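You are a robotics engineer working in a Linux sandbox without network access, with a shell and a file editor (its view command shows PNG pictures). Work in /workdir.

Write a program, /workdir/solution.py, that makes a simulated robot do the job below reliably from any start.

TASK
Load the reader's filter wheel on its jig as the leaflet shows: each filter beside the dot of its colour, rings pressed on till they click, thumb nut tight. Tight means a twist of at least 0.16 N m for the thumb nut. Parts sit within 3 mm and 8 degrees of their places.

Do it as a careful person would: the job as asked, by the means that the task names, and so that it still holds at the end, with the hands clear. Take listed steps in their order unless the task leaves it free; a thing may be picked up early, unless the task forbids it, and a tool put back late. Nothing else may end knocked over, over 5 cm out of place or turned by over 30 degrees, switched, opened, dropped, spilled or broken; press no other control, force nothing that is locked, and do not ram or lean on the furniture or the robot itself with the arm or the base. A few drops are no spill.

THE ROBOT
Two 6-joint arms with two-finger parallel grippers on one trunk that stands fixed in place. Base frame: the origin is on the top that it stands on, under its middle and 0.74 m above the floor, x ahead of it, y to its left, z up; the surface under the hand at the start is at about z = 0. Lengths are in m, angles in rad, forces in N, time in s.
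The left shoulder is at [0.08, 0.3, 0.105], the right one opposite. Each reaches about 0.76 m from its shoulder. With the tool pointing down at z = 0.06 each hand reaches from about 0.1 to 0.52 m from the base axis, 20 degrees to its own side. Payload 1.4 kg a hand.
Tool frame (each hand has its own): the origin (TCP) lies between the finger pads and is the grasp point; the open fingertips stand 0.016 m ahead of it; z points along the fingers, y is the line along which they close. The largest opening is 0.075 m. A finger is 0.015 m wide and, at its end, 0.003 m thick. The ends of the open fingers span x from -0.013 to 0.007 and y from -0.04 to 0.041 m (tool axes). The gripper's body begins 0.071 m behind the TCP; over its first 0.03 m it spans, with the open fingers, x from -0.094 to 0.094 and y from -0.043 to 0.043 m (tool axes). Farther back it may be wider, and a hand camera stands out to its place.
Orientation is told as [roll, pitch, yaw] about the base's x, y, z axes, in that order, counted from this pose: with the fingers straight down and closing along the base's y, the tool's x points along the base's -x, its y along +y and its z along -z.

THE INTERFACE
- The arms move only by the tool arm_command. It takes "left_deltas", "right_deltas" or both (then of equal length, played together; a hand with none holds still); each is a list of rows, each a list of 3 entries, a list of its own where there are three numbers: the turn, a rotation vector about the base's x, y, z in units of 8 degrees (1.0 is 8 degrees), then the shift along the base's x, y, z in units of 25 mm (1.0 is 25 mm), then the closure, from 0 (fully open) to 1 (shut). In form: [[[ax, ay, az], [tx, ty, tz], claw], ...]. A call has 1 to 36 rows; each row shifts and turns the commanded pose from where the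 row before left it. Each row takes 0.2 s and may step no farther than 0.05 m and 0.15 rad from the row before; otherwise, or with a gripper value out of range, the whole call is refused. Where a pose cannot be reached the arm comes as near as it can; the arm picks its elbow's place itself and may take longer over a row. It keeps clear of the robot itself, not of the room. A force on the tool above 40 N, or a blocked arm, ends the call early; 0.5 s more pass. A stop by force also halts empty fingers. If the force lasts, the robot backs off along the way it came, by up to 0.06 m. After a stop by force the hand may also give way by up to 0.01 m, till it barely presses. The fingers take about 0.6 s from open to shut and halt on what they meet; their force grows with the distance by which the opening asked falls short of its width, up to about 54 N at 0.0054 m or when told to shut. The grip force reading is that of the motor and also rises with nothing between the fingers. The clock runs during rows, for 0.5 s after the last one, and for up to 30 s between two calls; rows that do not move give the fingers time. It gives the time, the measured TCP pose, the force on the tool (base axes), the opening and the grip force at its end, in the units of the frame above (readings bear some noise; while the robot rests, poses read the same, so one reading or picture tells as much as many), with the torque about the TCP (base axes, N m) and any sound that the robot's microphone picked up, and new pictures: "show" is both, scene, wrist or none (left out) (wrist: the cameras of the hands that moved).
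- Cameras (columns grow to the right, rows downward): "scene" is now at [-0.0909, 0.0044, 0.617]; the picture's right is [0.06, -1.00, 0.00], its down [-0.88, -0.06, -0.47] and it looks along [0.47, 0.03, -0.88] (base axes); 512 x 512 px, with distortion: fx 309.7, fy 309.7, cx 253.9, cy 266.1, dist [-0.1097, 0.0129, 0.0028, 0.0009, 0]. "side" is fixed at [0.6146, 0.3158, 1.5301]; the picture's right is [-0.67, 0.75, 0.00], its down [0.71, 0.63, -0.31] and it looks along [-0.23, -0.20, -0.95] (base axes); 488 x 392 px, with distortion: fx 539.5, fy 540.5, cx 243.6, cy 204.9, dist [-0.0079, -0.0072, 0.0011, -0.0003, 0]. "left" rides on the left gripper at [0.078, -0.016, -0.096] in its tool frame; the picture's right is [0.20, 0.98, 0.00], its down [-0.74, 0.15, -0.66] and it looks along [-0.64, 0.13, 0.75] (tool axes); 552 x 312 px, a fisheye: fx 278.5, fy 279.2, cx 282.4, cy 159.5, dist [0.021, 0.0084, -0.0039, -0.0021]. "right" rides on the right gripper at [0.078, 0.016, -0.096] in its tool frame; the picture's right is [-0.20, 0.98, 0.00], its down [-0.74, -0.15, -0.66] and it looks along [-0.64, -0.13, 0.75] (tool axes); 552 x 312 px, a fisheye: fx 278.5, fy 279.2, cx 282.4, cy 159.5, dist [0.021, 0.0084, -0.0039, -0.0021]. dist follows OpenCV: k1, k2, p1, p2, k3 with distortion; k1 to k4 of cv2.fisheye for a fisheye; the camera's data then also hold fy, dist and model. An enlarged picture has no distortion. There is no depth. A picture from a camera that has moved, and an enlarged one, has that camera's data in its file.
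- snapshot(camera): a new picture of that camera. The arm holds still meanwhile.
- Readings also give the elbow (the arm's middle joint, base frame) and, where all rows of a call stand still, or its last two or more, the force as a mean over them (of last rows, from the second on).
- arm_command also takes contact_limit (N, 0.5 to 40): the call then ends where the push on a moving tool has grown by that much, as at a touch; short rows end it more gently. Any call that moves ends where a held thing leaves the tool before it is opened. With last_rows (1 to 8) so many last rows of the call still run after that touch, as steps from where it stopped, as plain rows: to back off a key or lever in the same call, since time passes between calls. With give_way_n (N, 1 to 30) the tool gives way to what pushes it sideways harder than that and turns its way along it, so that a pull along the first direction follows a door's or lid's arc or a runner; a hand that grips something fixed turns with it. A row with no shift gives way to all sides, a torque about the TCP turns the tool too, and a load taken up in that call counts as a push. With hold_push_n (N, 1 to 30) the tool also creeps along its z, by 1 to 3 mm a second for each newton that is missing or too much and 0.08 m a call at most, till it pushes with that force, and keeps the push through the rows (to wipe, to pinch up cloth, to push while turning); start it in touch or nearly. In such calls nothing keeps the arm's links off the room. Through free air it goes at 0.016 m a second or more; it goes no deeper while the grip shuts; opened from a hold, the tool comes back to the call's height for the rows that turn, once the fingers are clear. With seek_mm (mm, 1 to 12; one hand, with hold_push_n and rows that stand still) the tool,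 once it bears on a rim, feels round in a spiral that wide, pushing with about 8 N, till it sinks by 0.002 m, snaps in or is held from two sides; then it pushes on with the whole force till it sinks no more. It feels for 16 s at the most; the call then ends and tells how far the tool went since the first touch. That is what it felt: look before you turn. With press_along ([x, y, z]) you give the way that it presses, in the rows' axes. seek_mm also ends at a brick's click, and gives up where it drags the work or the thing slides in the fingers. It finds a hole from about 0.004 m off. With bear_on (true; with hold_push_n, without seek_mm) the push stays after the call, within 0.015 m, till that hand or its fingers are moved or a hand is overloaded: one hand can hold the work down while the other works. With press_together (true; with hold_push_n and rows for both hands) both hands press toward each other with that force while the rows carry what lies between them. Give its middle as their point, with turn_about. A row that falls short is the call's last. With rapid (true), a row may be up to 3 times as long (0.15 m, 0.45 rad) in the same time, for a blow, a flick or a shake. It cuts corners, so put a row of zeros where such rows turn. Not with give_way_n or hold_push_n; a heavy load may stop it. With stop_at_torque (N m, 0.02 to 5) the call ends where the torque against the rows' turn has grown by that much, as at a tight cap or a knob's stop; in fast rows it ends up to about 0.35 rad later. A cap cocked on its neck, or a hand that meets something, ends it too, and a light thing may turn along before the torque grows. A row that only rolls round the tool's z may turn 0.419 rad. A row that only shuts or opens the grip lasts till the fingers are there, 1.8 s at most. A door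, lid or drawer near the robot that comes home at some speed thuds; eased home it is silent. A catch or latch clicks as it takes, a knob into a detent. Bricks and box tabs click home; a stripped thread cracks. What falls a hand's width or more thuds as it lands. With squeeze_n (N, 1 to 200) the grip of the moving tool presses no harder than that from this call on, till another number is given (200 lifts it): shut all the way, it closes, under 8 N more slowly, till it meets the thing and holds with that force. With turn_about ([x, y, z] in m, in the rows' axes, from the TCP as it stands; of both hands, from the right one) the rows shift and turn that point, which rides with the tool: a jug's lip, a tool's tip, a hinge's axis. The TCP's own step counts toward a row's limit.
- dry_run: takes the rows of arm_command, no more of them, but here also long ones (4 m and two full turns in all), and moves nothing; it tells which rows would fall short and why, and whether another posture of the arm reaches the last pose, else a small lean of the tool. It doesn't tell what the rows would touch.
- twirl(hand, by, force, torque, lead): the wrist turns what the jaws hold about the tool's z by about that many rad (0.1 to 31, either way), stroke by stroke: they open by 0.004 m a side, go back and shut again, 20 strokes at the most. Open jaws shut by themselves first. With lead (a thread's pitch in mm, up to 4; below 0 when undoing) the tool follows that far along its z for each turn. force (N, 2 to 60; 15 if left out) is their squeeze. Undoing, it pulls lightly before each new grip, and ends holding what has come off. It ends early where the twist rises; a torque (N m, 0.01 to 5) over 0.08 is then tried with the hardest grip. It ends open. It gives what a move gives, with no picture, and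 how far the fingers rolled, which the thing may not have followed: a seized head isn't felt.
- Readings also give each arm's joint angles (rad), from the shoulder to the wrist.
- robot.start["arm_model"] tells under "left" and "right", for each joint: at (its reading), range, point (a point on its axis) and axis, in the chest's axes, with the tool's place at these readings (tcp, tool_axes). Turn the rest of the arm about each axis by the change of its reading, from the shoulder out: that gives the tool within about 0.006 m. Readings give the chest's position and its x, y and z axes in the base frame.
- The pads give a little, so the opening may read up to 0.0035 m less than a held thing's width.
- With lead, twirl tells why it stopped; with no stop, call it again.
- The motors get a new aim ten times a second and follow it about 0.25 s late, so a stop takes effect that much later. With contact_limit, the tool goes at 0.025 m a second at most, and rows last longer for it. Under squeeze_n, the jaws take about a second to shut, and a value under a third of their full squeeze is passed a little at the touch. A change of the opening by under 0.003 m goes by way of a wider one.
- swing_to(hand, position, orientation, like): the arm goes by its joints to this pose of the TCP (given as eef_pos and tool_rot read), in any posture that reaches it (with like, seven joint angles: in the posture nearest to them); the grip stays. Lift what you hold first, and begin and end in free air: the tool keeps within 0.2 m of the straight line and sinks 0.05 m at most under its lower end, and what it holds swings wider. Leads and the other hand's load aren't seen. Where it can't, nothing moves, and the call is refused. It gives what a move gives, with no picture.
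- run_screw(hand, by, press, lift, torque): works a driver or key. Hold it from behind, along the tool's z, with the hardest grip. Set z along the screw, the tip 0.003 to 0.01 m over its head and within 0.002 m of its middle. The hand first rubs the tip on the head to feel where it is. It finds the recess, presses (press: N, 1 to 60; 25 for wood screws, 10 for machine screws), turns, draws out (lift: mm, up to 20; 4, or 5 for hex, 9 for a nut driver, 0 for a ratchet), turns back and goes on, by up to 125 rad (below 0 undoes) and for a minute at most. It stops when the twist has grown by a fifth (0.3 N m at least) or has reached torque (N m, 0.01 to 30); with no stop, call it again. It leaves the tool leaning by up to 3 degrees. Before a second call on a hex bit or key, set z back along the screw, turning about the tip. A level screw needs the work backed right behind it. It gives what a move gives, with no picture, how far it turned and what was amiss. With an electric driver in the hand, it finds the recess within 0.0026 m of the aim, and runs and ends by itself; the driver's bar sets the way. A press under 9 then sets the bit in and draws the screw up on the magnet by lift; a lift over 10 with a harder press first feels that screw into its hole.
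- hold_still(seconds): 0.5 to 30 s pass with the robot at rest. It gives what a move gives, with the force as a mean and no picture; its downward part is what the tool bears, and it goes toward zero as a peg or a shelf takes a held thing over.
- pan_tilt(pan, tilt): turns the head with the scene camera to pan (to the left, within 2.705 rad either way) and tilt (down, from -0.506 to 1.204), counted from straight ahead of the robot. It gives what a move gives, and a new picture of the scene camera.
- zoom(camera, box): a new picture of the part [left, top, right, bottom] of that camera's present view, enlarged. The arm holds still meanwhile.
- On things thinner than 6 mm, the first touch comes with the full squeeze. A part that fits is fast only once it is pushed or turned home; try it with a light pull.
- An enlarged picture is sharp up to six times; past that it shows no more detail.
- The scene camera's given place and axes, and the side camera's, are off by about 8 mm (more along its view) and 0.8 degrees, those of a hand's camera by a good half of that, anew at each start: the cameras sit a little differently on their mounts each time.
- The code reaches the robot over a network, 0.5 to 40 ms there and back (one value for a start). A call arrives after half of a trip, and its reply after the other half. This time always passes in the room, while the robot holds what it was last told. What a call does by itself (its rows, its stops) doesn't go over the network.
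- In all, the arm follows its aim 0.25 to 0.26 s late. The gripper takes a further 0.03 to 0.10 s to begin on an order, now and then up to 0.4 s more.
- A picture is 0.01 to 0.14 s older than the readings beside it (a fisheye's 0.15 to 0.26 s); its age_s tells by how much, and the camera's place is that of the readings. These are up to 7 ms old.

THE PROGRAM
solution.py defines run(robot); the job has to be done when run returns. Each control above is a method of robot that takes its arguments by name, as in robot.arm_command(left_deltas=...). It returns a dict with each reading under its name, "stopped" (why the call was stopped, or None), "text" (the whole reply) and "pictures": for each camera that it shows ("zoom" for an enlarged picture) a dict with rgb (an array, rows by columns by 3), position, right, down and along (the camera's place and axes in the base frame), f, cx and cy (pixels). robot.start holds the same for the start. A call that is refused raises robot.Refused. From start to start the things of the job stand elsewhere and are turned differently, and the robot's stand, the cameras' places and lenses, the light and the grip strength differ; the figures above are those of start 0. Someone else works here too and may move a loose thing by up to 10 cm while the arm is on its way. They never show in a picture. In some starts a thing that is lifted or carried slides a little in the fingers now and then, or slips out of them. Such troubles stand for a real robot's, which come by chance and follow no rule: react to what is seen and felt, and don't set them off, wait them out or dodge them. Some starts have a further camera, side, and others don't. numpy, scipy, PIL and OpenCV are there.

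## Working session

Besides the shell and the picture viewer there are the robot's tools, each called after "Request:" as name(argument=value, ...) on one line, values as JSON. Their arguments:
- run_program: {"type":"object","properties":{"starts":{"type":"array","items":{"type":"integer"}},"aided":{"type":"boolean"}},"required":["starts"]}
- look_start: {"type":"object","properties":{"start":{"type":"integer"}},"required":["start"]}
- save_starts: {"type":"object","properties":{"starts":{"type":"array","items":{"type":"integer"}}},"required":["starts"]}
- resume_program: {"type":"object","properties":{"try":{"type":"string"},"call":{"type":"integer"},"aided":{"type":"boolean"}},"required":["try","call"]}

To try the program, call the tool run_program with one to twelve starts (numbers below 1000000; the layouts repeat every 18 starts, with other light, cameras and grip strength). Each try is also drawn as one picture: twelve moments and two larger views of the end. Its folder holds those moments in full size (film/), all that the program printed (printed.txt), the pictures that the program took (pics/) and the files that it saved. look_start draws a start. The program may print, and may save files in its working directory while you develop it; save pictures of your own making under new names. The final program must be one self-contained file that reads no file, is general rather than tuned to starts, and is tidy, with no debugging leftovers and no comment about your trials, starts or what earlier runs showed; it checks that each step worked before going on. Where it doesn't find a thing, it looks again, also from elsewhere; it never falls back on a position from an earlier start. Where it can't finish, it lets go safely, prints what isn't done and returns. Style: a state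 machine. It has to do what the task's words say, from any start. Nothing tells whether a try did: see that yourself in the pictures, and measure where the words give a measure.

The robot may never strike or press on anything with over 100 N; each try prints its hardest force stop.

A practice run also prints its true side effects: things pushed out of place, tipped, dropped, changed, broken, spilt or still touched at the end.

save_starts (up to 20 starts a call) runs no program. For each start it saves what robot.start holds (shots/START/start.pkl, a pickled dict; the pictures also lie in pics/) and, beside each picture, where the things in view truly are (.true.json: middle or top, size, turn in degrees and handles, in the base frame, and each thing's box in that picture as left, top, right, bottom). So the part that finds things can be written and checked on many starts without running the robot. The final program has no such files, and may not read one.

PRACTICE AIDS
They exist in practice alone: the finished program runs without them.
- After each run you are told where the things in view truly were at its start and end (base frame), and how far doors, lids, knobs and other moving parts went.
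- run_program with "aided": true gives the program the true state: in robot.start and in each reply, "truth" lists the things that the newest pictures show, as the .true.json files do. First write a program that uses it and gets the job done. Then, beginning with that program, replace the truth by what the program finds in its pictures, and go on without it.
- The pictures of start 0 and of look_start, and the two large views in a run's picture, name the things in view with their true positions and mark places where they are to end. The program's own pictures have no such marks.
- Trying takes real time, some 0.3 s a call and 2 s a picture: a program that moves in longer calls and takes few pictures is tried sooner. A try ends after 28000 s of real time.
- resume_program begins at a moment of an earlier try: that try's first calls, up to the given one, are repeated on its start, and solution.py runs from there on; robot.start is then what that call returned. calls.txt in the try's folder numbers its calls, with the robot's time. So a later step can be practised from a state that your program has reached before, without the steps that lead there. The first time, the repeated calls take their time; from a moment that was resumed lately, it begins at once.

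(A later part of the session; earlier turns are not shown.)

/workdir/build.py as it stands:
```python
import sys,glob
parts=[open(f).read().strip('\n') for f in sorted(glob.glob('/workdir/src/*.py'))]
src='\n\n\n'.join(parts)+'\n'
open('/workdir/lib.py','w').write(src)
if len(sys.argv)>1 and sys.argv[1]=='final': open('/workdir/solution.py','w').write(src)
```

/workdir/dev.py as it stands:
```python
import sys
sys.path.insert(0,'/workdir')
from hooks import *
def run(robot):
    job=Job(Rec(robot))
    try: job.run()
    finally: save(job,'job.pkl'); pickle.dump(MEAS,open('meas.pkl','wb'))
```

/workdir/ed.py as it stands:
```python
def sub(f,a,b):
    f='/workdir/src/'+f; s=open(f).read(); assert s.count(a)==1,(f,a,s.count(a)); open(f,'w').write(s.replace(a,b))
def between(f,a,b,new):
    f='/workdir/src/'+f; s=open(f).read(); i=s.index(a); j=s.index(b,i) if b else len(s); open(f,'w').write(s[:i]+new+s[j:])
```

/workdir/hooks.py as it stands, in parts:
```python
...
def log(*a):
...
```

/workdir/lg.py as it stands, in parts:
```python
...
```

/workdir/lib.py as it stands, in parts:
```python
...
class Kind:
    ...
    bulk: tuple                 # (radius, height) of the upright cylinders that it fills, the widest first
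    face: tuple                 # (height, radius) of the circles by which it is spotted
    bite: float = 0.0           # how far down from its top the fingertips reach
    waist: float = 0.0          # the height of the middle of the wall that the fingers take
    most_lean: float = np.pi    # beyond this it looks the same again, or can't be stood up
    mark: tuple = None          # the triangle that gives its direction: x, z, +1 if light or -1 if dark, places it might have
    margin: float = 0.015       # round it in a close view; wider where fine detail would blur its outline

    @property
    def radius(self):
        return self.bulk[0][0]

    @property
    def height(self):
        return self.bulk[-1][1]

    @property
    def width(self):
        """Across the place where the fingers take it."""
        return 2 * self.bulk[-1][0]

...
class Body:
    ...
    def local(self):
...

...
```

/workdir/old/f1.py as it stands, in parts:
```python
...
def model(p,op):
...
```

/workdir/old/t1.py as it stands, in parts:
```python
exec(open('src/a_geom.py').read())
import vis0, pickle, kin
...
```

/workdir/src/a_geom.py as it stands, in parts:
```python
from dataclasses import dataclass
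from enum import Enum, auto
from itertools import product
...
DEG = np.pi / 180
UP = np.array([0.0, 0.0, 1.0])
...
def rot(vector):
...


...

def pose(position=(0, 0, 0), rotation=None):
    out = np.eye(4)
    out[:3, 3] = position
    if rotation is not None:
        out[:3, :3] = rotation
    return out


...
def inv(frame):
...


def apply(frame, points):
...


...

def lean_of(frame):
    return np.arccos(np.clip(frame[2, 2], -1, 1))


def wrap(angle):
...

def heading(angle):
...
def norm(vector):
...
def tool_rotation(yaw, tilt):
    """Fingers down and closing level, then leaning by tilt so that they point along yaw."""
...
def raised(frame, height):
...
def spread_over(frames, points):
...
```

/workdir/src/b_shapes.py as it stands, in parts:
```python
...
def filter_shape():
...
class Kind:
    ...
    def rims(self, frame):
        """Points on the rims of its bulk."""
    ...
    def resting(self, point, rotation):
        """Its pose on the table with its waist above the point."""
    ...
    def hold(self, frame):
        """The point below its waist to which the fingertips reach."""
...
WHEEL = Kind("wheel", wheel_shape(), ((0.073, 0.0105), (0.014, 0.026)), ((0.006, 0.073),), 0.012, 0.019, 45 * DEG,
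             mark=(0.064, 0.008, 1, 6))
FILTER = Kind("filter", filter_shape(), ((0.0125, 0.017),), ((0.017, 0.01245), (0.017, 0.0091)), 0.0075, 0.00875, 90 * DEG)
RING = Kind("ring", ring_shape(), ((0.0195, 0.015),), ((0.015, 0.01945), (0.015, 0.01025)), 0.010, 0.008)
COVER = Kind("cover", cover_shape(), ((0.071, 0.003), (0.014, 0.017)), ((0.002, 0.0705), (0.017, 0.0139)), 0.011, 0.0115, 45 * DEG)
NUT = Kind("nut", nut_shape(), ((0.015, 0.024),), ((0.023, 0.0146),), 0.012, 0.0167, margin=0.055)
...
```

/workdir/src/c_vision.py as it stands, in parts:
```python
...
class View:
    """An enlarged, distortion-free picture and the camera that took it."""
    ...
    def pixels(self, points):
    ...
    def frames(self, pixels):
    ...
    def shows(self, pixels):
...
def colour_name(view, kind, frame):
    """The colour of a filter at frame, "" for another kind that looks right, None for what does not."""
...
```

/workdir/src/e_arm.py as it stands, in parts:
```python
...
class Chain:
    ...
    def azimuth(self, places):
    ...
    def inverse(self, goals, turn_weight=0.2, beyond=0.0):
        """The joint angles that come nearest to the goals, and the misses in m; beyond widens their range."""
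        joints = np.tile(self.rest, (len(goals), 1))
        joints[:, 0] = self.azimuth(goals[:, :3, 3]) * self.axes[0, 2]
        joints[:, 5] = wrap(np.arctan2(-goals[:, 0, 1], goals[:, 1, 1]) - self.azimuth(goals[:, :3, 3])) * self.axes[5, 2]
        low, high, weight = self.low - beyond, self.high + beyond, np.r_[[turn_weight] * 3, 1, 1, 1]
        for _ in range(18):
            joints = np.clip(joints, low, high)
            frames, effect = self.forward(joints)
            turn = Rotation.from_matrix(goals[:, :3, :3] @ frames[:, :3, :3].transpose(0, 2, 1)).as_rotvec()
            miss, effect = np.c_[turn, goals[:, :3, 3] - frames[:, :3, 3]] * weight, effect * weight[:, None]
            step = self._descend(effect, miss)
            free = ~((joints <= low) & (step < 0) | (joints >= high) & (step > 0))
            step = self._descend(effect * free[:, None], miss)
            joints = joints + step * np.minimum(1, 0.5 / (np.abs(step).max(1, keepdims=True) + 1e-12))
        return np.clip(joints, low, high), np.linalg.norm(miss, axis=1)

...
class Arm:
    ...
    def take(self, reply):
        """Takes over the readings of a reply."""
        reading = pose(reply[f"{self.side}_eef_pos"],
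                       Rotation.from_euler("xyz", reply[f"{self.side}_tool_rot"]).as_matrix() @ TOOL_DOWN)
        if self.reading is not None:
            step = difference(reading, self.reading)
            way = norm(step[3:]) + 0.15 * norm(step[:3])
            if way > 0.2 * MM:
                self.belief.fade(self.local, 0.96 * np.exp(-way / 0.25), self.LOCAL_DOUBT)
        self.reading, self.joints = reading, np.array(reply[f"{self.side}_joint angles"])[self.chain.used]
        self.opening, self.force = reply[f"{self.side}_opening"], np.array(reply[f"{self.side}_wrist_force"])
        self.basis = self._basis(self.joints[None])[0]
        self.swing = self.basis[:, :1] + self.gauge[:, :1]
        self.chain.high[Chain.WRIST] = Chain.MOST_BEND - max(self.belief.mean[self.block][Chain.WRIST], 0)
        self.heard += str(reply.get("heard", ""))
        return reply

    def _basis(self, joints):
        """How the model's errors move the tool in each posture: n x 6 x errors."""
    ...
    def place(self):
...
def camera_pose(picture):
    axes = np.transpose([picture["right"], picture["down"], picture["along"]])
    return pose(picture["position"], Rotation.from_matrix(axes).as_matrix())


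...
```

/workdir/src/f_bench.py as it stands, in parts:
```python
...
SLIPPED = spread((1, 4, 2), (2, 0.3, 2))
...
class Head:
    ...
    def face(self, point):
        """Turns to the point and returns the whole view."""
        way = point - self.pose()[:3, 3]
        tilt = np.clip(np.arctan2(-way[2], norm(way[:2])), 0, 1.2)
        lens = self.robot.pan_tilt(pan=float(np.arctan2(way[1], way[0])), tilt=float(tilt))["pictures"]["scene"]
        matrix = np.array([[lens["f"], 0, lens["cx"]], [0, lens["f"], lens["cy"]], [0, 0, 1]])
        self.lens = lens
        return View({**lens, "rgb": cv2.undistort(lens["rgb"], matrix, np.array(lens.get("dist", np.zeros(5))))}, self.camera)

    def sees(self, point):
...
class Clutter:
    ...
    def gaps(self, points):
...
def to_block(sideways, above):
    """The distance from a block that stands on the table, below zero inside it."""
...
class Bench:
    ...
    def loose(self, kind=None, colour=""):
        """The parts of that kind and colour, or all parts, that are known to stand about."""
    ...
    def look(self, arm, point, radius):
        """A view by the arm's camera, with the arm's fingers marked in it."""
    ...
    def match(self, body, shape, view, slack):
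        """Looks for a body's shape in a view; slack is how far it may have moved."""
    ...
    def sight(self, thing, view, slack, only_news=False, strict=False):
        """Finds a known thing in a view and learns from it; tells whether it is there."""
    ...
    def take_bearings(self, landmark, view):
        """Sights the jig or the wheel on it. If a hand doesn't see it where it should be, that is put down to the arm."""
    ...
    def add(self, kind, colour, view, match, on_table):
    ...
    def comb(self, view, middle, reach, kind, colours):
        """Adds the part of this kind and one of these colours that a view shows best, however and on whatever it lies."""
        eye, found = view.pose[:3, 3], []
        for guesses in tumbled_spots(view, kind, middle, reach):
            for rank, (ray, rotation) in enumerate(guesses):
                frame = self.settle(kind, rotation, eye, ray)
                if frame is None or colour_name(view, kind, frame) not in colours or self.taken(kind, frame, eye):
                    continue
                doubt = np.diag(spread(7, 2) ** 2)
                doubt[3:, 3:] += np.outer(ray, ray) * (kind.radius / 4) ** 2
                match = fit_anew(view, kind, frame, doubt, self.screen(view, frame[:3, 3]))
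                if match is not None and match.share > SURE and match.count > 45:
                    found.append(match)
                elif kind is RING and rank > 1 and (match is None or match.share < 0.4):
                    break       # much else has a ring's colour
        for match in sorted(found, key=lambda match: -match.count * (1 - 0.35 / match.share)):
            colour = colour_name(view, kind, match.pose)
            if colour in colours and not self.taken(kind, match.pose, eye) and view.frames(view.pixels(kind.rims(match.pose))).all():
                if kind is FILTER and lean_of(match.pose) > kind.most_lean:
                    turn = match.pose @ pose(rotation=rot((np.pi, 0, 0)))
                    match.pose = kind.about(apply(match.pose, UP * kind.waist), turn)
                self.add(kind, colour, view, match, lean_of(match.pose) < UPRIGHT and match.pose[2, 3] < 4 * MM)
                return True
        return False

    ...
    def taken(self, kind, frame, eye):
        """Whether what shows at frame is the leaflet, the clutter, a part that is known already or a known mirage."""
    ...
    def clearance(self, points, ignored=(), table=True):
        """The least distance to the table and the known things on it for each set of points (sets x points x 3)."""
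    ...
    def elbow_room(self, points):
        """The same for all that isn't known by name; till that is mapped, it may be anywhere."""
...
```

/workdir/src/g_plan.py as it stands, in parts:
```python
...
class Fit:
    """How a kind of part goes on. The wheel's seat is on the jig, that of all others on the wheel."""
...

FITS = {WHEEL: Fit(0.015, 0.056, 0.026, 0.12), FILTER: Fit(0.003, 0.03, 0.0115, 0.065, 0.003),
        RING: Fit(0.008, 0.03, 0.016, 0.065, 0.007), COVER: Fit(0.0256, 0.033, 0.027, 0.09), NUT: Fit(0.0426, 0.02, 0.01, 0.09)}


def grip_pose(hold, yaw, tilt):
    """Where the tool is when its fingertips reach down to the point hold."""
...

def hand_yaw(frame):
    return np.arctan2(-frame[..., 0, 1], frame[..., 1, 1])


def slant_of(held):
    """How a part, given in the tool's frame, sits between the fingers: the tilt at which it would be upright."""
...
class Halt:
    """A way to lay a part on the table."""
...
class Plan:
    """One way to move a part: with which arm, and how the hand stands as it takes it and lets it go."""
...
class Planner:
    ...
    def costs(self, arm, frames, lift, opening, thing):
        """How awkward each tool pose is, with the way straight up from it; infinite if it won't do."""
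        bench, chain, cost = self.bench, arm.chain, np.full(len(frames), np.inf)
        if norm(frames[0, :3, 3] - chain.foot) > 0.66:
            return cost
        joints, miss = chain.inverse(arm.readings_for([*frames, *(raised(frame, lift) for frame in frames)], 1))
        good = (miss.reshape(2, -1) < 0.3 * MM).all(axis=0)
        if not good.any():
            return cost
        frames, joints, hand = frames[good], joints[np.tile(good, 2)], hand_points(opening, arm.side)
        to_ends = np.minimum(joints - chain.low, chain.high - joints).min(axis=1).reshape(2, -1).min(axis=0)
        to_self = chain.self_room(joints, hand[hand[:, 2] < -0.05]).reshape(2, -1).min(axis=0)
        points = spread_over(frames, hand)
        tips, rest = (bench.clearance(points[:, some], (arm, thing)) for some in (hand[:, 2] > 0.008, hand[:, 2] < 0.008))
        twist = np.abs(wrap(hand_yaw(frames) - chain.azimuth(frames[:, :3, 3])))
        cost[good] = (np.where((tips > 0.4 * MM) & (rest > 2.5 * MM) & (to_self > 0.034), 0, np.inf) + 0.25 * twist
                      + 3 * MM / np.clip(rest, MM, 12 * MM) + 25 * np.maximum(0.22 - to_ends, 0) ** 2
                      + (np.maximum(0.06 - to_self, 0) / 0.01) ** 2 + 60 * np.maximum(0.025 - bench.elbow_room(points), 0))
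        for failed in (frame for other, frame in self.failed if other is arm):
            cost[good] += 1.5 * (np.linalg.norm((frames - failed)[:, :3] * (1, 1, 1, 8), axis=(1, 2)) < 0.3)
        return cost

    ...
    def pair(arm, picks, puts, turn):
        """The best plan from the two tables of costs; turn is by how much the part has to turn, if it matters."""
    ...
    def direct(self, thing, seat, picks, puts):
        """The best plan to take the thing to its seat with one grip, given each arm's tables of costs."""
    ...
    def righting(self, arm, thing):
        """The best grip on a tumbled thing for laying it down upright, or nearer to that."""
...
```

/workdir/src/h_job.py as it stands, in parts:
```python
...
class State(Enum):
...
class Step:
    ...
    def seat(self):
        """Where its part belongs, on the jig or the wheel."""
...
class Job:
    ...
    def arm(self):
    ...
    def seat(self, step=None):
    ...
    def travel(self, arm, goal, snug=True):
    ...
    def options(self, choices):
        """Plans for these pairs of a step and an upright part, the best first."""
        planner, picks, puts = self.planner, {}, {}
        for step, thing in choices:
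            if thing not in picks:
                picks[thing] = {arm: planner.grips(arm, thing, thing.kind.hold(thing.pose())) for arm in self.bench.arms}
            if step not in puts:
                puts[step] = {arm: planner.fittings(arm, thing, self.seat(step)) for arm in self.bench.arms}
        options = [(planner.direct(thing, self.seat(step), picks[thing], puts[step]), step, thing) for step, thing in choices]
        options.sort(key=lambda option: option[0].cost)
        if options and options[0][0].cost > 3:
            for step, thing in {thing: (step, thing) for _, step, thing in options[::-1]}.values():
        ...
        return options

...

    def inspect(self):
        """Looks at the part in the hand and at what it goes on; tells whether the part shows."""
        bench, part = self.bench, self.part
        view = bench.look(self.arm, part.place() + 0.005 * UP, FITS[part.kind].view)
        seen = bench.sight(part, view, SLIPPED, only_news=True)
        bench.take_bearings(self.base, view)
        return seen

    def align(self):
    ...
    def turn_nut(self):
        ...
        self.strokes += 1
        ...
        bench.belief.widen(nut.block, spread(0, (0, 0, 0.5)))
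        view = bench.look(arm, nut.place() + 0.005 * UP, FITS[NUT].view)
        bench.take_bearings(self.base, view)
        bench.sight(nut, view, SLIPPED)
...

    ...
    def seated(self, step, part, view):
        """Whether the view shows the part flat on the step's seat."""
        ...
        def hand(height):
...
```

```bash
cd /workdir && python3 lg.py 047_34 38 100 | cut -c1-200 | head -70
```

```text
[38] t=78.0 left rows 6 at [204.4 179.5 30.6] yaw -80 lean 15.9 open 41.0 lag 0.3 0.2 F [0.4 0.2 1.1] M [0.0, 0.0, 0.0]
[39] t=79.2 left rows 2 at [204.3 179.4 30.6] yaw -80 lean 15.9 open 26.7 lag 0.2 0.2 F [1. 0. -0.4] M [-0.0, -0.0, 0.0]
[40] t=80.9 left rows 6 at [203.2 180.1 57.2] yaw -80 lean 15.6 open 26.7 lag 1.9 0.4 F [-0.5 0.7 -3.4] M [0.0, 0.0, -0.0]
[41] match wheel share 0.71 n 359 at [203.6 176.4 26.7] d [-0.1 0.0 -0.1] [-0.1 -0.0 0.1]
=== [41] CARRY wheel
[42] t=86.0 left rows 28 at [377.5 31.8 111.0] yaw -48 lean 15.6 open 0.1 lag 0.0 0.0 F [1.8 -1.6 1.3] M [-0.0, 0.0, 0.0] stopped in row 20 (left hand): the held thing left the tool 
=== [42] RECOVER wheel
[43] t=87.5 left rows 2 at [377.6 31.9 111.5] yaw -48 lean 15.6 open 40.9 lag 0.5 0.0 F [0.1 -0.3 0.1] M [0.0, 0.0, 0.0]
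[44] t=89.5 left rows 7 at [369.9 38.8 151.1] yaw -48 lean 15.6 open 40.9 lag 0.9 0.2 F [0. 0.1 -0.8] M [0.0, -0.0, 0.0]
=== [44] SEARCH
[46] t=98.3 left rows 39 at [-3.4 664.4 209.3] yaw 100 lean 29.9 open 40.9 lag 0.7 0.2 F [0.5 1.6 0.7] M [-0.0, -0.0, 0.0]
[47] match ring share 0.92 n 203 at [359.3 -114.5 -0.6] d [0.1 0.2 -0.] [0.3 0.3 -0.6]
[47] match ring share 0.53 n 151 at [359.2 -114.5 14.8] d [0.0 0.0 -0.] [0.3 0.3 -0.1]
[47] match ring share 0.92 n 203 at [431.0 -105.5 -0.8] d [0.0 0.2 0.] [1.1 -0.7 -0.8]
[47] match ring share 0.54 n 153 at [431.0 -105.5 14.6] d [0.0 -0.0 0.] [1.1 -0.7 -0.3]
[47] match nut share 0.89 n 146 at [454.3 187.6 0.2] d [0.0 0.1 -0.] [1.3 0.4 0.2]
[49] match filter share 0.87 n 135 at [287.5 -119.0 -0.5] d [-0.0 -0.1 0.] [1.6 -0.1 -0.5]
[49] match filter share 0.85 n 123 at [160.5 -150.6 -0.9] d [0.1 0.0 0.] [1.5 -0.8 -0.9]
[49] match filter share 0.84 n 126 at [195.2 -41.8 0.2] d [-0.1 0.1 -0.] [1.3 0.0 0.2]
[49] match filter share 0.87 n 132 at [214.1 -123.3 0.2] d [0.0 -0.0 0.] [1.1 -0.5 0.2]
[50] match filter share 0.87 n 138 at [316.2 -282.2 -0.8] d [-0.2 -0.1 -0.] [1.3 -0.3 -0.8]
[50] match filter share 0.87 n 137 at [304. -199.1 0.0] d [-0.1 -0.2 -0.] [1.0 -0.2 0.0]
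[50] match ring share 0.93 n 202 at [379.3 -197.2 -0.7] d [0.1 0.1 -0.] [0.3 -0.3 -0.7]
[50] match ring share 0.59 n 165 at [379.3 -197.2 14.6] d [0.0 -0.1 -0.] [0.3 -0.3 -0.3]
[50] match ring share 0.95 n 211 at [386.2 -372.0 -0.3] d [0.2 -0.0 -0.] [0.3 -0.2 -0.3]
[50] match ring share 0.61 n 169 at [386.3 -372.1 14.9] d [0.0 -0.2 -0.] [0.3 -0.3 -0.0]
[50] match ring share 0.95 n 209 at [462.6 -261.4 -0.5] d [0.0 0.0 -0.] [0.7 -0.5 -0.5]
[50] match ring share 0.61 n 168 at [462.6 -261.4 14.8] d [-0.0 -0.1 0.] [0.7 -0.5 -0.1]
[50] match ring share 0.94 n 205 at [484.3 -192.5 -0.6] d [0.0 -0.0 -0.] [0.4 -0.7 -0.6]
[50] match ring share 0.60 n 165 at [484.4 -192.6 14.6] d [-0.0 -0.2 0.] [0.4 -0.7 -0.3]
[50] match nut share 0.51 n 85 at [307.9 -279.2 1.6] d [0. 0.0 0.] [2.9 -5.3 1.6]
[52] match cover share 0.97 n 221 at [532.6 343.2 1.2] d [-0.0 -0.1 0.] [-2.2 -0.9 1.2]
[52] match filter share 0.36 n 58 at [516.8 327.8 0.4] d [-0.0 0.0 -0.] [-0.1 1.7 0.4]
[55] t=110.2 left rows 29 at [360.3 300.5 211.4] yaw -0 lean 30.3 open 40.9 lag 1.8 0.3 F [1.3 -0.2 0.5] M [0.0, 0.0, 0.0]
[56] t=116.6 right rows 29 at [358.6 -298.8 209.4] yaw 0 lean 30.0 open 75.2 lag 1.8 0.1 F [-0.6 0. -0.5] M [-0.0, 0.0, -0.0]
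[64] t=126.7 right rows 29 at [-4.3 -665.9 211.1] yaw -100 lean 30.1 open 75.2 lag 2.2 0.2 F [-0.6 2.6 -1.7] M [-0.0, -0.0, -0.0]
[65] t=129.9 left rows 13 at [354.2 93.2 172.4] yaw -35 lean 23.2 open 40.9 lag 2.6 0.3 F [-1. -0.2 -0.4] M [-0.0, 0.0, 0.0]
[66] match ring share 0.40 n 85 at [531.0 22.1 -0.4] d [-0.0 0.0 0.] [-0.8 -0.9 -0.4]
[67] t=133.1 left rows 11 at [153.0 125.2 168.6] yaw -62 lean 12.4 open 40.9 lag 1.8 0.1 F [1.1 0. 0.3] M [0.0, 0.0, 0.0]
[68] match filter share 0.33 n 47 at [274.8 -99.7 0.8] d [-0.0 -0.0 0.] [0.9 -0.9 0.8]
[68] match filter share 0.76 n 107 at [158.2 -141.9 7.0] d [0.1 -0.1 -0.] [3.3 -14.0 7.0]
[68] match filter share 0.27 n 29 at [288.5 -175.4 0.8] d [-0.0 0.0 -0.] [-2.3 -2.5 0.8]
[68] match ring share 0.40 n 77 at [352.1 137.9 -2.9] d [-0.1 -0.0 -0.] [-5.8 4.8 -2.9]
[68] match nut share 0.35 n 57 at [155.6 -119.8 0.1] d [0.0 -0.0 -0.] [-0.3 -0.9 0.1]
[70] t=143.6 left rows 44 at [-2.1 663.4 211.0] yaw 100 lean 29.9 open 40.9 lag 1.9 0.4 F [0.1 0.3 0.1] M [-0.0, -0.0, -0.0]
[71] t=150.6 right rows 32 at [339.2 -269.1 171.] yaw 6 lean 16.1 open 75.2 lag 2.4 0.2 F [-0.2 0.5 1.3] M [0.0, 0.0, 0.0]
[73] t=153.7 right rows 11 at [204.7 -260.5 168.5] yaw 15 lean 15.5 open 75.2 lag 0.5 0.2 F [0.7 -0.6 -0.1] M [0.0, 0.0, 0.0]
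[74] match filter share 0.81 n 129 at [207.2 -130.3 -1.6] d [-0.7 0.0 0.] [6.2 18.5 -1.6]
[75] t=161.2 right rows 33 at [-1.1 -663.7 210.2] yaw -100 lean 29.8 open 75.2 lag 2.3 0.2 F [0.2 1.8 -1.7] M [0.0, 0.0, 0.0]
[76] t=167.6 left rows 29 at [338.3 298.7 169.8] yaw -0 lean 15.8 open 40.9 lag 1.0 0.2 F [1.3 0.8 -1.] M [-0.0, -0.0, -0.0]
[78] t=170.9 left rows 12 at [209.9 299.1 169.6] yaw 0 lean 18.1 open 40.9 lag 0.8 0.2 F [0.4 0.8 1.3] M [-0.0, -0.0, 0.0]
=== [79] COMB
[80] t=177.7 left rows 29 at [-3.6 663.6 210.6] yaw 100 lean 29.9 open 40.9 lag 1.1 0.3 F [-0.2 -1.7 -2.1] M [0.0, -0.0, 0.0]
[81] comb wheel at [380.0 29.0 10.] cpu 0.6 nothing
[82] comb wheel at [380.0 -54.9 10.] cpu 0.6 nothing
[83] comb wheel at [380.0 113.0 10.] cpu 9.0 ('wheel', array([333.4, 89.0, 34.2]), 'lean 7 az 114')
=== [83] CHOOSE
PLAN wheel <- wheel [334.3 87.0 15.3] left lean 7 cost 0.9 tilt 16 pick -40 put -20 cpu 1.4
=== [83] APPROACH wheel
[85] t=200.1 left rows 47 at [383.2 21.2 101.4] yaw -20 lean 16.1 open 40.9 lag 1.4 0.2 F [0.2 1. 0.5] M [0.0, 0.0, 0.0]
[86] match jig share 0.89 n 147 at [387.9 19.9 -0.2] d [0.2 0.1 -0.0] [-0.8 0.4 -0.2]
[87] t=204.4 left rows 18 at [314.1 105.4 114.7] yaw -40 lean 15.8 open 40.9 lag 1.1 0.2 F [1.9 -0.5 0.9] M [0.0, 0.0, 0.0]
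[88] match wheel share 0.79 n 462 at [336.0 86.4 12.6] d [0.2 -0.2 -0.1] [1.7 -0.6 -2.6]
[88] match nut share 0.34 n 48 at [431.8 177.5 -0.2] d [-0.2 0.1 -0.] [1.5 -0.4 -0.2]
[89] t=208.7 left rows 13 at [330.6 92.0 71.2] yaw -40 lean 15.8 open 40.9 lag 0.7 0.3 F [-0.4 0.3 0.5] M [0.0, 0.0, 0.0]
[90] match wheel share 0.74 n 387 at [335.2 87.1 13.0] d [0.1 -0.0 -0.0] [-0.1 -0.3 -0.4]
=== [90] GRIP wheel
[91] t=211.4 left rows 6 at [330.9 92.8 43.3] yaw -40 lean 15.8 open 40.9 lag 0.9 0.2 F [0.3 -0.3 1.5] M [0.0, 0.0, 0.0]
[92] t=212.5 left rows 2 at [330.7 92.4 43.1] yaw -40 lean 16.0 open 27.2 lag 0.7 0.3 F [1.7 -1.5 1.] M [0.0, 0.1, 0.0]
[93] t=214.2 left rows 6 at [328.5 92.7 68.8] yaw -40 lean 15.4 open 27.2 lag 3.0 0.5 F [0.1 -0.4 -3.5] M [0.0, 0.0, -0.0]
```

```bash
cd /workdir && awk 'length>120{print FILENAME":"FNR":"$0}' src/*.py
```

```text
src/b_shapes.py:163:    mark: tuple = None          # the triangle that gives its direction: x, z, +1 if light or -1 if dark, places it might have
src/b_shapes.py:203:FILTER = Kind("filter", filter_shape(), ((0.0125, 0.017),), ((0.017, 0.01245), (0.017, 0.0091)), 0.0075, 0.00875, 90 * DEG)
src/b_shapes.py:205:COVER = Kind("cover", cover_shape(), ((0.071, 0.003), (0.014, 0.017)), ((0.002, 0.0705), (0.017, 0.0139)), 0.011, 0.0115, 45 * DEG)
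src/c_vision.py:221:    """The places within reach of middle where the kind may lie tipped any way: for each, likely lines of sight and turns."""
src/c_vision.py:271:            contrasts[index] = min(sign * np.log((colours[0].mean() + 10) / (beside.mean() + 10)) for beside in colours[1:])
src/e_arm.py:19:        self.tool = pose(np.add(model["tcp"], chest), Rotation.from_matrix(np.transpose(model["tool_axes"])).as_matrix())
src/e_arm.py:39:        upper = Rotation.from_rotvec((joints[:, 1:2] - self.rest[1]) * self.axes[1]).apply(self.points[2] - self.points[1])
src/e_arm.py:56:        joints[:, 5] = wrap(np.arctan2(-goals[:, 0, 1], goals[:, 1, 1]) - self.azimuth(goals[:, :3, 3])) * self.axes[5, 2]
src/e_arm.py:189:        """Moves through free air. A snug move comes in from one side, then from above, which takes up play and friction."""
src/e_arm.py:192:            aside = pose(self.chain.foot) @ pose(rotation=rot(-2.2 * self.PLAY * self.chain.axes[0])) @ pose(-self.chain.foot) @ top
src/f_bench.py:41:        return View({**lens, "rgb": cv2.undistort(lens["rgb"], matrix, np.array(lens.get("dist", np.zeros(5))))}, self.camera)
src/f_bench.py:201:        """Sights the jig or the wheel on it. If a hand doesn't see it where it should be, that is put down to the arm."""
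src/f_bench.py:259:        """Adds the part of this kind and one of these colours that a view shows best, however and on whatever it lies."""
src/f_bench.py:275:            if colour in colours and not self.taken(kind, match.pose, eye) and view.frames(view.pixels(kind.rims(match.pose))).all():
src/f_bench.py:322:            return to_block(np.hypot(local[..., 0], local[..., 1]) - radius, np.abs(local[..., 2] - height / 2) - height / 2)
src/g_plan.py:23:        RING: Fit(0.008, 0.03, 0.016, 0.065, 0.007), COVER: Fit(0.0256, 0.033, 0.027, 0.09), NUT: Fit(0.0426, 0.02, 0.01, 0.09)}
src/g_plan.py:84:        tips, rest = (bench.clearance(points[:, some], (arm, thing)) for some in (hand[:, 2] > 0.008, hand[:, 2] < 0.008))
src/g_plan.py:88:                      + (np.maximum(0.06 - to_self, 0) / 0.01) ** 2 + 60 * np.maximum(0.025 - bench.elbow_room(points), 0))
src/g_plan.py:132:        places = np.stack(np.meshgrid(np.arange(0.1, 0.6, 0.02), np.arange(-0.8, 0.8, 0.02), [0.0]), axis=-1).reshape(-1, 1, 3)
src/g_plan.py:133:        room = np.minimum(bench.clearance(places, (thing,), table=False), bench.elbow_room(places) - 0.05) - thing.kind.radius
src/g_plan.py:153:                        one, two = self.pair(first, picks[first], there[first], turn), self.pair(second, there[second], puts[second], rest)
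src/g_plan.py:155:                            best = Plan(one.cost + two.cost, first, one.tilt, one.pick_yaw, halt=Halt(0, place, one.put_yaw, one.tilt))
src/g_plan.py:159:        """The ways to lay the thing on the table: upright, or else on its side or its top where it is easy to turn on."""
src/g_plan.py:211:            wanted = np.minimum(*(gaps[end] + 0.25 * np.linalg.norm((frames - frames[end])[:, :2, 3], axis=1) for end in (0, -1)))
src/h_job.py:59:        self.steps = [Step(WHEEL), *(Step(kind, pocket) for kind in (FILTER, RING) for pocket in range(6)), Step(COVER), Step(NUT)]
src/h_job.py:68:                state = State.END if state is State.FINISH else State.FINISH if state is State.RECOVER else State.RECOVER
src/h_job.py:90:        return self.part is not None and self.part.parent is self.arm and self.arm.opening > self.part.kind.width - 0.007
src/h_job.py:123:        goal = pose(arm.chain.foot + (0.37 if swing else 0.3) * heading(azimuth) + 0.21 * UP, tool_rotation(azimuth, 30 * DEG))
src/h_job.py:186:        """Looks closely, patch by patch from where the last part was lost, for parts that have tumbled or lie on something."""
src/h_job.py:231:                picks[thing] = {arm: planner.grips(arm, thing, thing.kind.hold(thing.pose())) for arm in self.bench.arms}
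src/h_job.py:234:        options = [(planner.direct(thing, self.seat(step), picks[thing], puts[step]), step, thing) for step, thing in choices]
src/h_job.py:252:        choices = [(step, thing) for step in self.waiting if step.kind is kind for thing in bench.loose(kind, step.colour)]
src/h_job.py:256:            options = [(self.planner.righting(arm, thing), step, thing) for thing, step in tumbled.items() for arm in bench.arms]
src/h_job.py:276:            self.travel(arm, raised(grip_pose(part.kind.hold(self.seat()), plan.put_yaw, plan.tilt), FITS[part.kind].hover))
src/h_job.py:406:        plan = min((self.planner.pair(arm, costs, costs, 0) for arm, costs in tables.items()), key=lambda plan: plan.cost)
src/h_job.py:497:            if self.seated(step, part, self.bench.look(arm, part.place() + 0.005 * UP, FITS[part.kind].view)) or part.kind is RING:
src/h_job.py:516:            return raised(kind.resting(halt.place, tool_rotation(halt.yaw, halt.tilt) @ part.local()[:3, :3]), height) @ inv(part.local())
```

```bash
cd /workdir && cat > e2.py <<'EOF'
from ed import *
sub('b_shapes.py','''    mark: tuple = None          # the triangle that gives its direction: x, z, +1 if light or -1 if dark, places it might have''',
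'''    mark: tuple = None          # its pointing triangle: x, z, +1 if light or -1 if dark, how many places it might have''')
sub('b_shapes.py','''FILTER = Kind("filter", filter_shape(), ((0.0125, 0.017),), ((0.017, 0.01245), (0.017, 0.0091)), 0.0075, 0.00875, 90 * DEG)''',
'''FILTER = Kind("filter", filter_shape(), ((0.0125, 0.017),), ((0.017, 0.01245), (0.017, 0.0091)),
              0.0075, 0.00875, 90 * DEG)''')
sub('b_shapes.py','''((0.002, 0.0705), (0.017, 0.0139)), 0.011, 0.0115, 45 * DEG)''','''((0.002, 0.0705), (0.017, 0.0139)),
             0.011, 0.0115, 45 * DEG)''')
sub('c_vision.py','''    """The places within reach of middle where the kind may lie tipped any way: for each, likely lines of sight and turns."""''',
'''    """For each place near middle where the kind may lie tipped any way, the likely lines of sight and turns."""''')
sub('c_vision.py','''            contrasts[index] = min(sign * np.log((colours[0].mean() + 10) / (beside.mean() + 10)) for beside in colours[1:])''',
'''            light = np.log(np.mean(colours, axis=1) + 10)
            contrasts[index] = (sign * (light[0] - light[1:])).min()''')
sub('e_arm.py','''        self.tool = pose(np.add(model["tcp"], chest), Rotation.from_matrix(np.transpose(model["tool_axes"])).as_matrix())''',
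'''        self.tool = pose(np.add(model["tcp"], chest), rotation_of(model["tool_axes"]))''')
sub('e_arm.py','''    axes = np.transpose([picture["right"], picture["down"], picture["along"]])
    return pose(picture["position"], Rotation.from_matrix(axes).as_matrix())''',
'''    return pose(picture["position"], rotation_of([picture["right"], picture["down"], picture["along"]]))''')
sub('a_geom.py','''def pose(position=''','''def rotation_of(axes):
    """The true rotation nearest to one with these x, y and z axes."""
    return Rotation.from_matrix(np.transpose(axes)).as_matrix()


def pose(position=''')
sub('e_arm.py','''        upper = Rotation.from_rotvec((joints[:, 1:2] - self.rest[1]) * self.axes[1]).apply(self.points[2] - self.points[1])
''','''        lift = Rotation.from_rotvec((joints[:, 1:2] - self.rest[1]) * self.axes[1])
        upper = lift.apply(self.points[2] - self.points[1])
''')
sub('e_arm.py','''        joints = np.tile(self.rest, (len(goals), 1))
        joints[:, 0] = self.azimuth(goals[:, :3, 3]) * self.axes[0, 2]
        joints[:, 5] = wrap(np.arctan2(-goals[:, 0, 1], goals[:, 1, 1]) - self.azimuth(goals[:, :3, 3])) * self.axes[5, 2]
''','''        joints, azimuths = np.tile(self.rest, (len(goals), 1)), self.azimuth(goals[:, :3, 3])
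        joints[:, 0] = azimuths * self.axes[0, 2]
        joints[:, 5] = wrap(hand_yaw(goals) - azimuths) * self.axes[5, 2]
''')
sub('g_plan.py','''def hand_yaw(frame):
    return np.arctan2(-frame[..., 0, 1], frame[..., 1, 1])


''','')
sub('a_geom.py','''def lean_of(frame):''','''def hand_yaw(frame):
    return np.arctan2(-frame[..., 0, 1], frame[..., 1, 1])


def lean_of(frame):''')
sub('e_arm.py','''        """Moves through free air. A snug move comes in from one side, then from above, which takes up play and friction."""''',
'''        """Moves through free air. A snug move ends from one side, then from above, to take up play and friction."""''')
sub('e_arm.py','''            aside = pose(self.chain.foot) @ pose(rotation=rot(-2.2 * self.PLAY * self.chain.axes[0])) @ pose(-self.chain.foot) @ top
''','''            foot = pose(self.chain.foot)
            aside = foot @ pose(rotation=rot(-2.2 * self.PLAY * self.chain.axes[0])) @ inv(foot) @ top
''')
sub('f_bench.py','''        self.lens = lens
        return View({**lens, "rgb": cv2.undistort(lens["rgb"], matrix, np.array(lens.get("dist", np.zeros(5))))}, self.camera)
''','''        self.lens, straight = lens, cv2.undistort(lens["rgb"], matrix, np.array(lens.get("dist", np.zeros(5))))
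        return View({**lens, "rgb": straight}, self.camera)
''')
sub('f_bench.py','''        """Sights the jig or the wheel on it. If a hand doesn't see it where it should be, that is put down to the arm."""''',
'''        """Sights the jig or the wheel on it. If a hand doesn't see it in its place, that is put down to the arm."""''')
sub('f_bench.py','''        """Adds the part of this kind and one of these colours that a view shows best, however and on whatever it lies."""''',
'''        """Adds the part of this kind and one of these colours that a view shows best, however and wherever it lies."""''')
sub('f_bench.py','''            colour = colour_name(view, kind, match.pose)
            if colour in colours and not self.taken(kind, match.pose, eye) and view.frames(view.pixels(kind.rims(match.pose))).all():
''','''            colour, whole = colour_name(view, kind, match.pose), view.frames(view.pixels(kind.rims(match.pose))).all()
            if whole and colour in colours and not self.taken(kind, match.pose, eye):
''')
sub('f_bench.py','''            return to_block(np.hypot(local[..., 0], local[..., 1]) - radius, np.abs(local[..., 2] - height / 2) - height / 2)
''','''            sideways = np.hypot(local[..., 0], local[..., 1]) - radius
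            return to_block(sideways, np.abs(local[..., 2] - height / 2) - height / 2)
''')
sub('g_plan.py','''FITS = {WHEEL: Fit(0.015, 0.056, 0.026, 0.12), FILTER: Fit(0.003, 0.03, 0.0115, 0.065, 0.003),
        RING: Fit(0.008, 0.03, 0.016, 0.065, 0.007), COVER: Fit(0.0256, 0.033, 0.027, 0.09), NUT: Fit(0.0426, 0.02, 0.01, 0.09)}''',
'''FITS = {WHEEL: Fit(0.015, 0.056, 0.026, 0.12),
        FILTER: Fit(0.003, 0.03, 0.0115, 0.065, 0.003),
        RING: Fit(0.008, 0.03, 0.016, 0.065, 0.007),
        COVER: Fit(0.0256, 0.033, 0.027, 0.09),
        NUT: Fit(0.0426, 0.02, 0.01, 0.09)}''')
sub('g_plan.py','''        points = spread_over(frames, hand)
        tips, rest = (bench.clearance(points[:, some], (arm, thing)) for some in (hand[:, 2] > 0.008, hand[:, 2] < 0.008))
''','''        points, at_tip = spread_over(frames, hand), hand[:, 2] > 0.008
        tips, rest = (bench.clearance(points[:, some], (arm, thing)) for some in (at_tip, ~at_tip))
''')
sub('g_plan.py','''                      + (np.maximum(0.06 - to_self, 0) / 0.01) ** 2 + 60 * np.maximum(0.025 - bench.elbow_room(points), 0))
''','''                      + (np.maximum(0.06 - to_self, 0) / 0.01) ** 2
                      + 60 * np.maximum(0.025 - bench.elbow_room(points), 0))
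''')
sub('g_plan.py','''        places = np.stack(np.meshgrid(np.arange(0.1, 0.6, 0.02), np.arange(-0.8, 0.8, 0.02), [0.0]), axis=-1).reshape(-1, 1, 3)
        room = np.minimum(bench.clearance(places, (thing,), table=False), bench.elbow_room(places) - 0.05) - thing.kind.radius
''','''        grid = np.meshgrid(np.arange(0.1, 0.6, 0.02), np.arange(-0.8, 0.8, 0.02), [0.0])
        places = np.stack(grid, axis=-1).reshape(-1, 1, 3)
        room = np.minimum(bench.clearance(places, (thing,), table=False), bench.elbow_room(places) - 0.05)
        room -= thing.kind.radius
''')
sub('g_plan.py','''                        one, two = self.pair(first, picks[first], there[first], turn), self.pair(second, there[second], puts[second], rest)
                        if one.cost + two.cost < best.cost:
                            best = Plan(one.cost + two.cost, first, one.tilt, one.pick_yaw, halt=Halt(0, place, one.put_yaw, one.tilt))
''','''                        one = self.pair(first, picks[first], there[first], turn)
                        two = self.pair(second, there[second], puts[second], rest)
                        if one.cost + two.cost < best.cost:
                            halt = Halt(0, place, one.put_yaw, one.tilt)
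                            best = Plan(one.cost + two.cost, first, one.tilt, one.pick_yaw, halt=halt)
''')
sub('g_plan.py','''        """The ways to lay the thing on the table: upright, or else on its side or its top where it is easy to turn on."""''',
'''        """The ways to lay the thing on the table: upright, or else on its side or top where it is easy to turn on."""''')
sub('g_plan.py','''            wanted = np.minimum(*(gaps[end] + 0.25 * np.linalg.norm((frames - frames[end])[:, :2, 3], axis=1) for end in (0, -1)))
''','''            wanted = np.minimum(*(gaps[end] + 0.25 * np.linalg.norm((frames - frames[end])[:, :2, 3], axis=1)
                                  for end in (0, -1)))
''')
sub('h_job.py','''        self.steps = [Step(WHEEL), *(Step(kind, pocket) for kind in (FILTER, RING) for pocket in range(6)), Step(COVER), Step(NUT)]
''','''        in_pockets = [Step(kind, pocket) for kind in (FILTER, RING) for pocket in range(6)]
        self.steps = [Step(WHEEL), *in_pockets, Step(COVER), Step(NUT)]
''')
sub('h_job.py','''                state = State.END if state is State.FINISH else State.FINISH if state is State.RECOVER else State.RECOVER
''','''                state = {State.RECOVER: State.FINISH, State.FINISH: State.END}.get(state, State.RECOVER)
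''')
sub('h_job.py','''        return self.part is not None and self.part.parent is self.arm and self.arm.opening > self.part.kind.width - 0.007
''','''        part = self.part
        return part is not None and part.parent is self.arm and self.arm.opening > part.kind.width - 0.007
''')
sub('h_job.py','''        goal = pose(arm.chain.foot + (0.37 if swing else 0.3) * heading(azimuth) + 0.21 * UP, tool_rotation(azimuth, 30 * DEG))
        if norm(arm.place() - goal[:3, 3]) > 0.04:
            self.travel(arm, goal, snug=False)
''','''        place = arm.chain.foot + (0.37 if swing else 0.3) * heading(azimuth) + 0.21 * UP
        if norm(arm.place() - place) > 0.04:
            self.travel(arm, pose(place, tool_rotation(azimuth, 30 * DEG)), snug=False)
''')
sub('h_job.py','''        """Looks closely, patch by patch from where the last part was lost, for parts that have tumbled or lie on something."""''',
'''        """Looks closely for parts that have tumbled or lie on something, patch by patch from where one was lost."""''')
sub('h_job.py','''        planner, picks, puts = self.planner, {}, {}
''','''        planner, arms, picks, puts = self.planner, self.bench.arms, {}, {}
''')
sub('h_job.py','''thing.kind.hold(thing.pose())) for arm in self.bench.arms}''','''thing.kind.hold(thing.pose())) for arm in arms}''')
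sub('h_job.py','''self.seat(step)) for arm in self.bench.arms}''','''self.seat(step)) for arm in arms}''')
sub('h_job.py','''        options = [(planner.direct(thing, self.seat(step), picks[thing], puts[step]), step, thing) for step, thing in choices]
''','''        options = [(planner.direct(thing, self.seat(step), picks[thing], puts[step]), step, thing)
                   for step, thing in choices]
''')
sub('h_job.py','''        choices = [(step, thing) for step in self.waiting if step.kind is kind for thing in bench.loose(kind, step.colour)]
''','''        due = [step for step in self.waiting if step.kind is kind]
        choices = [(step, thing) for step in due for thing in bench.loose(kind, step.colour)]
''')
sub('h_job.py','''            options = [(self.planner.righting(arm, thing), step, thing) for thing, step in tumbled.items() for arm in bench.arms]
''','''            options = [(self.planner.righting(arm, thing), step, thing)
                       for thing, step in tumbled.items() for arm in bench.arms]
''')
sub('h_job.py','''            self.travel(arm, raised(grip_pose(part.kind.hold(self.seat()), plan.put_yaw, plan.tilt), FITS[part.kind].hover))
''','''            at_seat = grip_pose(part.kind.hold(self.seat()), plan.put_yaw, plan.tilt)
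            self.travel(arm, raised(at_seat, FITS[part.kind].hover))
''')
sub('h_job.py','''        plan = min((self.planner.pair(arm, costs, costs, 0) for arm, costs in tables.items()), key=lambda plan: plan.cost)
''','''        plans = [self.planner.pair(arm, costs, costs, 0) for arm, costs in tables.items()]
        plan = min(plans, key=lambda plan: plan.cost)
''')
sub('h_job.py','''            if self.seated(step, part, self.bench.look(arm, part.place() + 0.005 * UP, FITS[part.kind].view)) or part.kind is RING:
''','''            if self.seated(step, part, self.work_view()) or part.kind is RING:
''')
sub('h_job.py','''    def inspect(self):
        """Looks at the part in the hand and at what it goes on; tells whether the part shows."""
        bench, part = self.bench, self.part
        view = bench.look(self.arm, part.place() + 0.005 * UP, FITS[part.kind].view)
        seen = bench.sight(part, view, SLIPPED, only_news=True)
        bench.take_bearings(self.base, view)
        return seen
''','''    def work_view(self):
        """The hand's view of the part and of what it goes on."""
        return self.bench.look(self.arm, self.part.place() + 0.005 * UP, FITS[self.part.kind].view)

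    def inspect(self):
        """Learns where the part in the hand and its seat are; tells whether the part shows."""
        view = self.work_view()
        seen = self.bench.sight(self.part, view, SLIPPED, only_news=True)
        self.bench.take_bearings(self.base, view)
        return seen
''')
sub('h_job.py','''        view = bench.look(arm, nut.place() + 0.005 * UP, FITS[NUT].view)
''','''        view = self.work_view()
''')
sub('h_job.py','''            return raised(kind.resting(halt.place, tool_rotation(halt.yaw, halt.tilt) @ part.local()[:3, :3]), height) @ inv(part.local())
''','''            laid = kind.resting(halt.place, tool_rotation(halt.yaw, halt.tilt) @ part.local()[:3, :3])
            return raised(laid, height) @ inv(part.local())
''')
sub('a_geom.py','''from dataclasses import dataclass
''','''"""Loads the reader's filter wheel on its jig: wheel, filters by their dots, rings, dust cover, thumb nut.

The parts are found by fitting their edges to enlarged pictures. One Kalman filter holds where they are and how far
the arms and cameras are off, so that each look at the work also corrects the hand. A state machine (Job) takes the
steps in the leaflet's order, checks each one, and fetches a part anew if it was moved, slipped or didn't go on.
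"""

from dataclasses import dataclass
''')
EOF
python3 e2.py && python3 build.py && awk 'length>120{print FILENAME":"FNR":"$0}' src/*.py; python3 -c "import lib, hooks"; grep -n "\.name\b" src/*.py; grep -n "Matcher\|\.match\b\|def " hooks.py | head -60
```

```text
src/d_belief.py:73:        return f"{self.colour} {self.kind.name}".strip()
src/h_job.py:50:        return f"{self.colour} {self.kind.name}{where}".strip()
src/h_job.py:67:                state = getattr(self, state.name.lower())()
src/h_job.py:70:        undone = [step.name for step in self.waiting]
7:def log(*a):
10:    def __init__(s,robot):
12:    def dump(s,n,k,r):
15:    def __getattr__(s,n):
18:        def g(**k):
22:    def __reduce__(s): return (int,())
24:def calls(run):
30:def decode(r):
35:    def __init__(s,run): s.c=calls(run); s.start=decode(s.c[0][2]); s.n=0
36:    def __getattr__(s,n):
38:        def g(**k):
43:    def __reduce__(s): return (int,())
45:def overlay(view,m,frame,tag):
56:_best=Matcher.best
57:def best(s):
66:Matcher.best=best
68:def save(obj,path):
70:        def persistent_id(s,o):
75:def restore(path,robot):
77:        def persistent_load(s,i):
82:def send(s,rows,**k):
90:def _wrap(name):
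92:    def g(s):
110:def inspect(s):
113:def resume(robot,run,n,state='CHOOSE'):
117:def learn(s,body,view,match,slack,only_news=False):
127:def comb(s,view,middle,reach,kind,colours):
134:    if t is not None: overlay(view,Matcher(view,kind.shape,None,None),t.pose(),f'{Rec.count} comb')
138:def halt_for(s,arm,thing):
142:def update(s,effect,miss,noise):
```

```bash
cd /workdir && cat > e3.py <<'EOF'
from ed import *
sub('d_belief.py','''    @property
    def name(self):
        return f"{self.colour} {self.kind.name}".strip()

''','')
EOF
python3 e3.py && python3 build.py && sed -i 's/^_best=Matcher.best/Thing.name=property(lambda s: f"{s.colour} {s.kind.name}".strip())\n_best=Matcher.best/' hooks.py && cat > unused.py <<'EOF'
import ast,collections,builtins
src=open('/workdir/lib.py').read(); t=ast.parse(src)
loads=collections.Counter(); defs=[]
for n in ast.walk(t):
    if isinstance(n,ast.Name): 
        if isinstance(n.ctx,ast.Load): loads[n.id]+=1
    if isinstance(n,ast.Attribute):
        if isinstance(n.ctx,ast.Load): loads[n.attr]+=1
        else: defs.append((n.attr,n.lineno))
    if isinstance(n,(ast.FunctionDef,ast.ClassDef)): defs.append((n.name,n.lineno))
for n in t.body:
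    if isinstance(n,ast.Assign):
        for x in ast.walk(n):
            if isinstance(x,ast.Name) and isinstance(x.ctx,ast.Store): defs.append((x.id,n.lineno))
for name,l in defs:
    if not loads[name] and not name.startswith('__') and not loads[name.upper()]: print('unused',name,l)
glob={d for d,_ in defs}|set(dir(builtins))|{'np','cv2','Rotation','dataclass','Enum','auto','product'}
for f in ast.walk(t):
    if isinstance(f,ast.FunctionDef):
        st={x.id for x in ast.walk(f) if isinstance(x,ast.Name) and isinstance(x.ctx,ast.Store)}|{a.arg for x in ast.walk(f) if isinstance(x,ast.arguments) for a in x.args+[y for y in (x.kwarg,x.vararg) if y]}
        ld={x.id for x in ast.walk(f) if isinstance(x,ast.Name) and isinstance(x.ctx,ast.Load)}
        if st-ld-{'_','self'}: print('unused local',f.name,st-ld-{'_','self'})
for f in [x for c in t.body for x in ([c] if isinstance(c,ast.FunctionDef) else c.body if isinstance(c,ast.ClassDef) else []) if isinstance(x,ast.FunctionDef)]:
    st={x.id for x in ast.walk(f) if isinstance(x,ast.Name) and isinstance(x.ctx,ast.Store)}|{a.arg for x in ast.walk(f) if isinstance(x,ast.arguments) for a in x.args+[y for y in (x.kwarg,x.vararg) if y]}
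    ld={x.id for x in ast.walk(f) if isinstance(x,ast.Name) and isinstance(x.ctx,ast.Load)}
    if ld-st-glob: print('undefined',f.name,ld-st-glob)
EOF
python3 unused.py; python3 -c "import hooks" && cp dev.py solution.py
```

```text
unused force 857
unused local effect {'point'}
```

```bash
cd /workdir && grep -n "\.force" hooks.py src/*.py; cat > e4.py <<'EOF'
from ed import *
sub('e_arm.py','''        self.opening, self.force = reply[f"{self.side}_opening"], np.array(reply[f"{self.side}_wrist_force"])
        self.basis = self._basis(self.joints[None])[0]
''','''        self.opening, self.basis = reply[f"{self.side}_opening"], self._basis(self.joints[None])[0]
''')
EOF
python3 e4.py && python3 build.py; sed -n 80,116p hooks.py
```

```text
hooks.py:86:    log(f'[{Rec.count}] t={r["time_s"]} {s.side} rows {len(rows)}',k,'at',s.place()*1e3,'yaw %.0f lean %.1f'%(hand_yaw(s.pose())/DEG,180-lean_of(s.pose())/DEG),'open %.1f'%(s.opening*1e3),'lag %.1f %.1f'%(norm(difference(s.reading,s.command)[3:])*1e3,norm(difference(s.reading,s.command)[:3])/DEG),'F',s.force,'M',r[s.side+'_ft_torque'],r['stopped'] or '',extra or '')
src/e_arm.py:113:        self.opening, self.force = reply[f"{self.side}_opening"], np.array(reply[f"{self.side}_wrist_force"])
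            return robot if i=='robot' else KINDS[i]
    job=U(open(path,'rb')).load(); job.bench.__dict__.setdefault('mirages',[]); return job
_send=Arm.send
def send(s,rows,**k):
    r=_send(s,rows,**k)
    extra={a:b for a,b in r.items() if 'joints allow' not in a and not a.startswith(('left_','right_')) and a not in ('time_s','text','pictures','stopped','chest position','chest axes','head pan, tilt','truth','stops so far')}
    log(f'[{Rec.count}] t={r["time_s"]} {s.side} rows {len(rows)}',k,'at',s.place()*1e3,'yaw %.0f lean %.1f'%(hand_yaw(s.pose())/DEG,180-lean_of(s.pose())/DEG),'open %.1f'%(s.opening*1e3),'lag %.1f %.1f'%(norm(difference(s.reading,s.command)[3:])*1e3,norm(difference(s.reading,s.command)[:3])/DEG),'F',s.force,'M',r[s.side+'_ft_torque'],r['stopped'] or '',extra or '')
    return r
Arm.send=send
import lib as _lib
SAVE_STATES=('choose',)
def _wrap(name):
    f=getattr(Job,name)
    def g(s):
        if name in SAVE_STATES and not isinstance(s.robot,Replay): save(s,f'ck{Rec.count}.pkl')
        t0=time.process_time(); log(f'=== [{Rec.count}] {name.upper()}',s.step.name if s.step and name not in('choose','search','comb') else '')
        r=f(s)
        if name=='choose' and r is State.APPROACH:
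            p=s.plan; log('PLAN',s.step.name,'<-',s.part.name,s.part.place()*1e3,p.arm.side,'lean %.0f'%(lean_of(s.part.pose())/DEG) if s.part.astray else '','cost %.2f tilt %.0f pick %.0f put %s'%(p.cost,p.tilt/DEG,p.pick_yaw/DEG,p.put_yaw if p.put_yaw is None else round(p.put_yaw/DEG)),'' if p.halt is None else ('HALT',p.halt.place*1e3,round(p.halt.yaw/DEG)),'cpu %.1f'%(time.process_time()-t0))
        if name in('survey','search','comb'):
            for t in s.bench.things:
                if t.parent is None: log('FOUND',t.name,t.place()*1e3,round(yaw_of(t.pose())/DEG,1),'lean %.0f'%(lean_of(t.pose())/DEG))
            if name=='survey' and s.bench.clutter: cv2.imwrite('clutter.png',((s.bench.clutter.distances<0)*255).astype(np.uint8))
        if name=='read_dots': log('DOTS',[x.colour for x in s.steps if x.kind is FILTER])
        if name in('align','insert','release','start_nut','turn_nut'): log('  OFFSET',s.offset()*1e3)
        log('   ->',r.name)
        return r
    setattr(Job,name,g)
for _s in State:
    if _s is not State.END: _wrap(_s.name.lower())
_inspect=Job.inspect
def inspect(s):
    r=_inspect(s); log('  OFF',r,s.offset()*1e3,'lean %.1f'%(lean_of(s.part.pose())/DEG),'held',s.part.local()[:3,3]*1e3); return r
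Job.inspect=inspect
def resume(robot,run,n,state='CHOOSE'):
    log("RESUMED",n); robot=Rec(robot); robot.n=Rec.count=n; job=restore(f'/workdir/runs/{run}/ck{n}.pkl',robot); job.run(State[state]); return job
MEAS=[]
```

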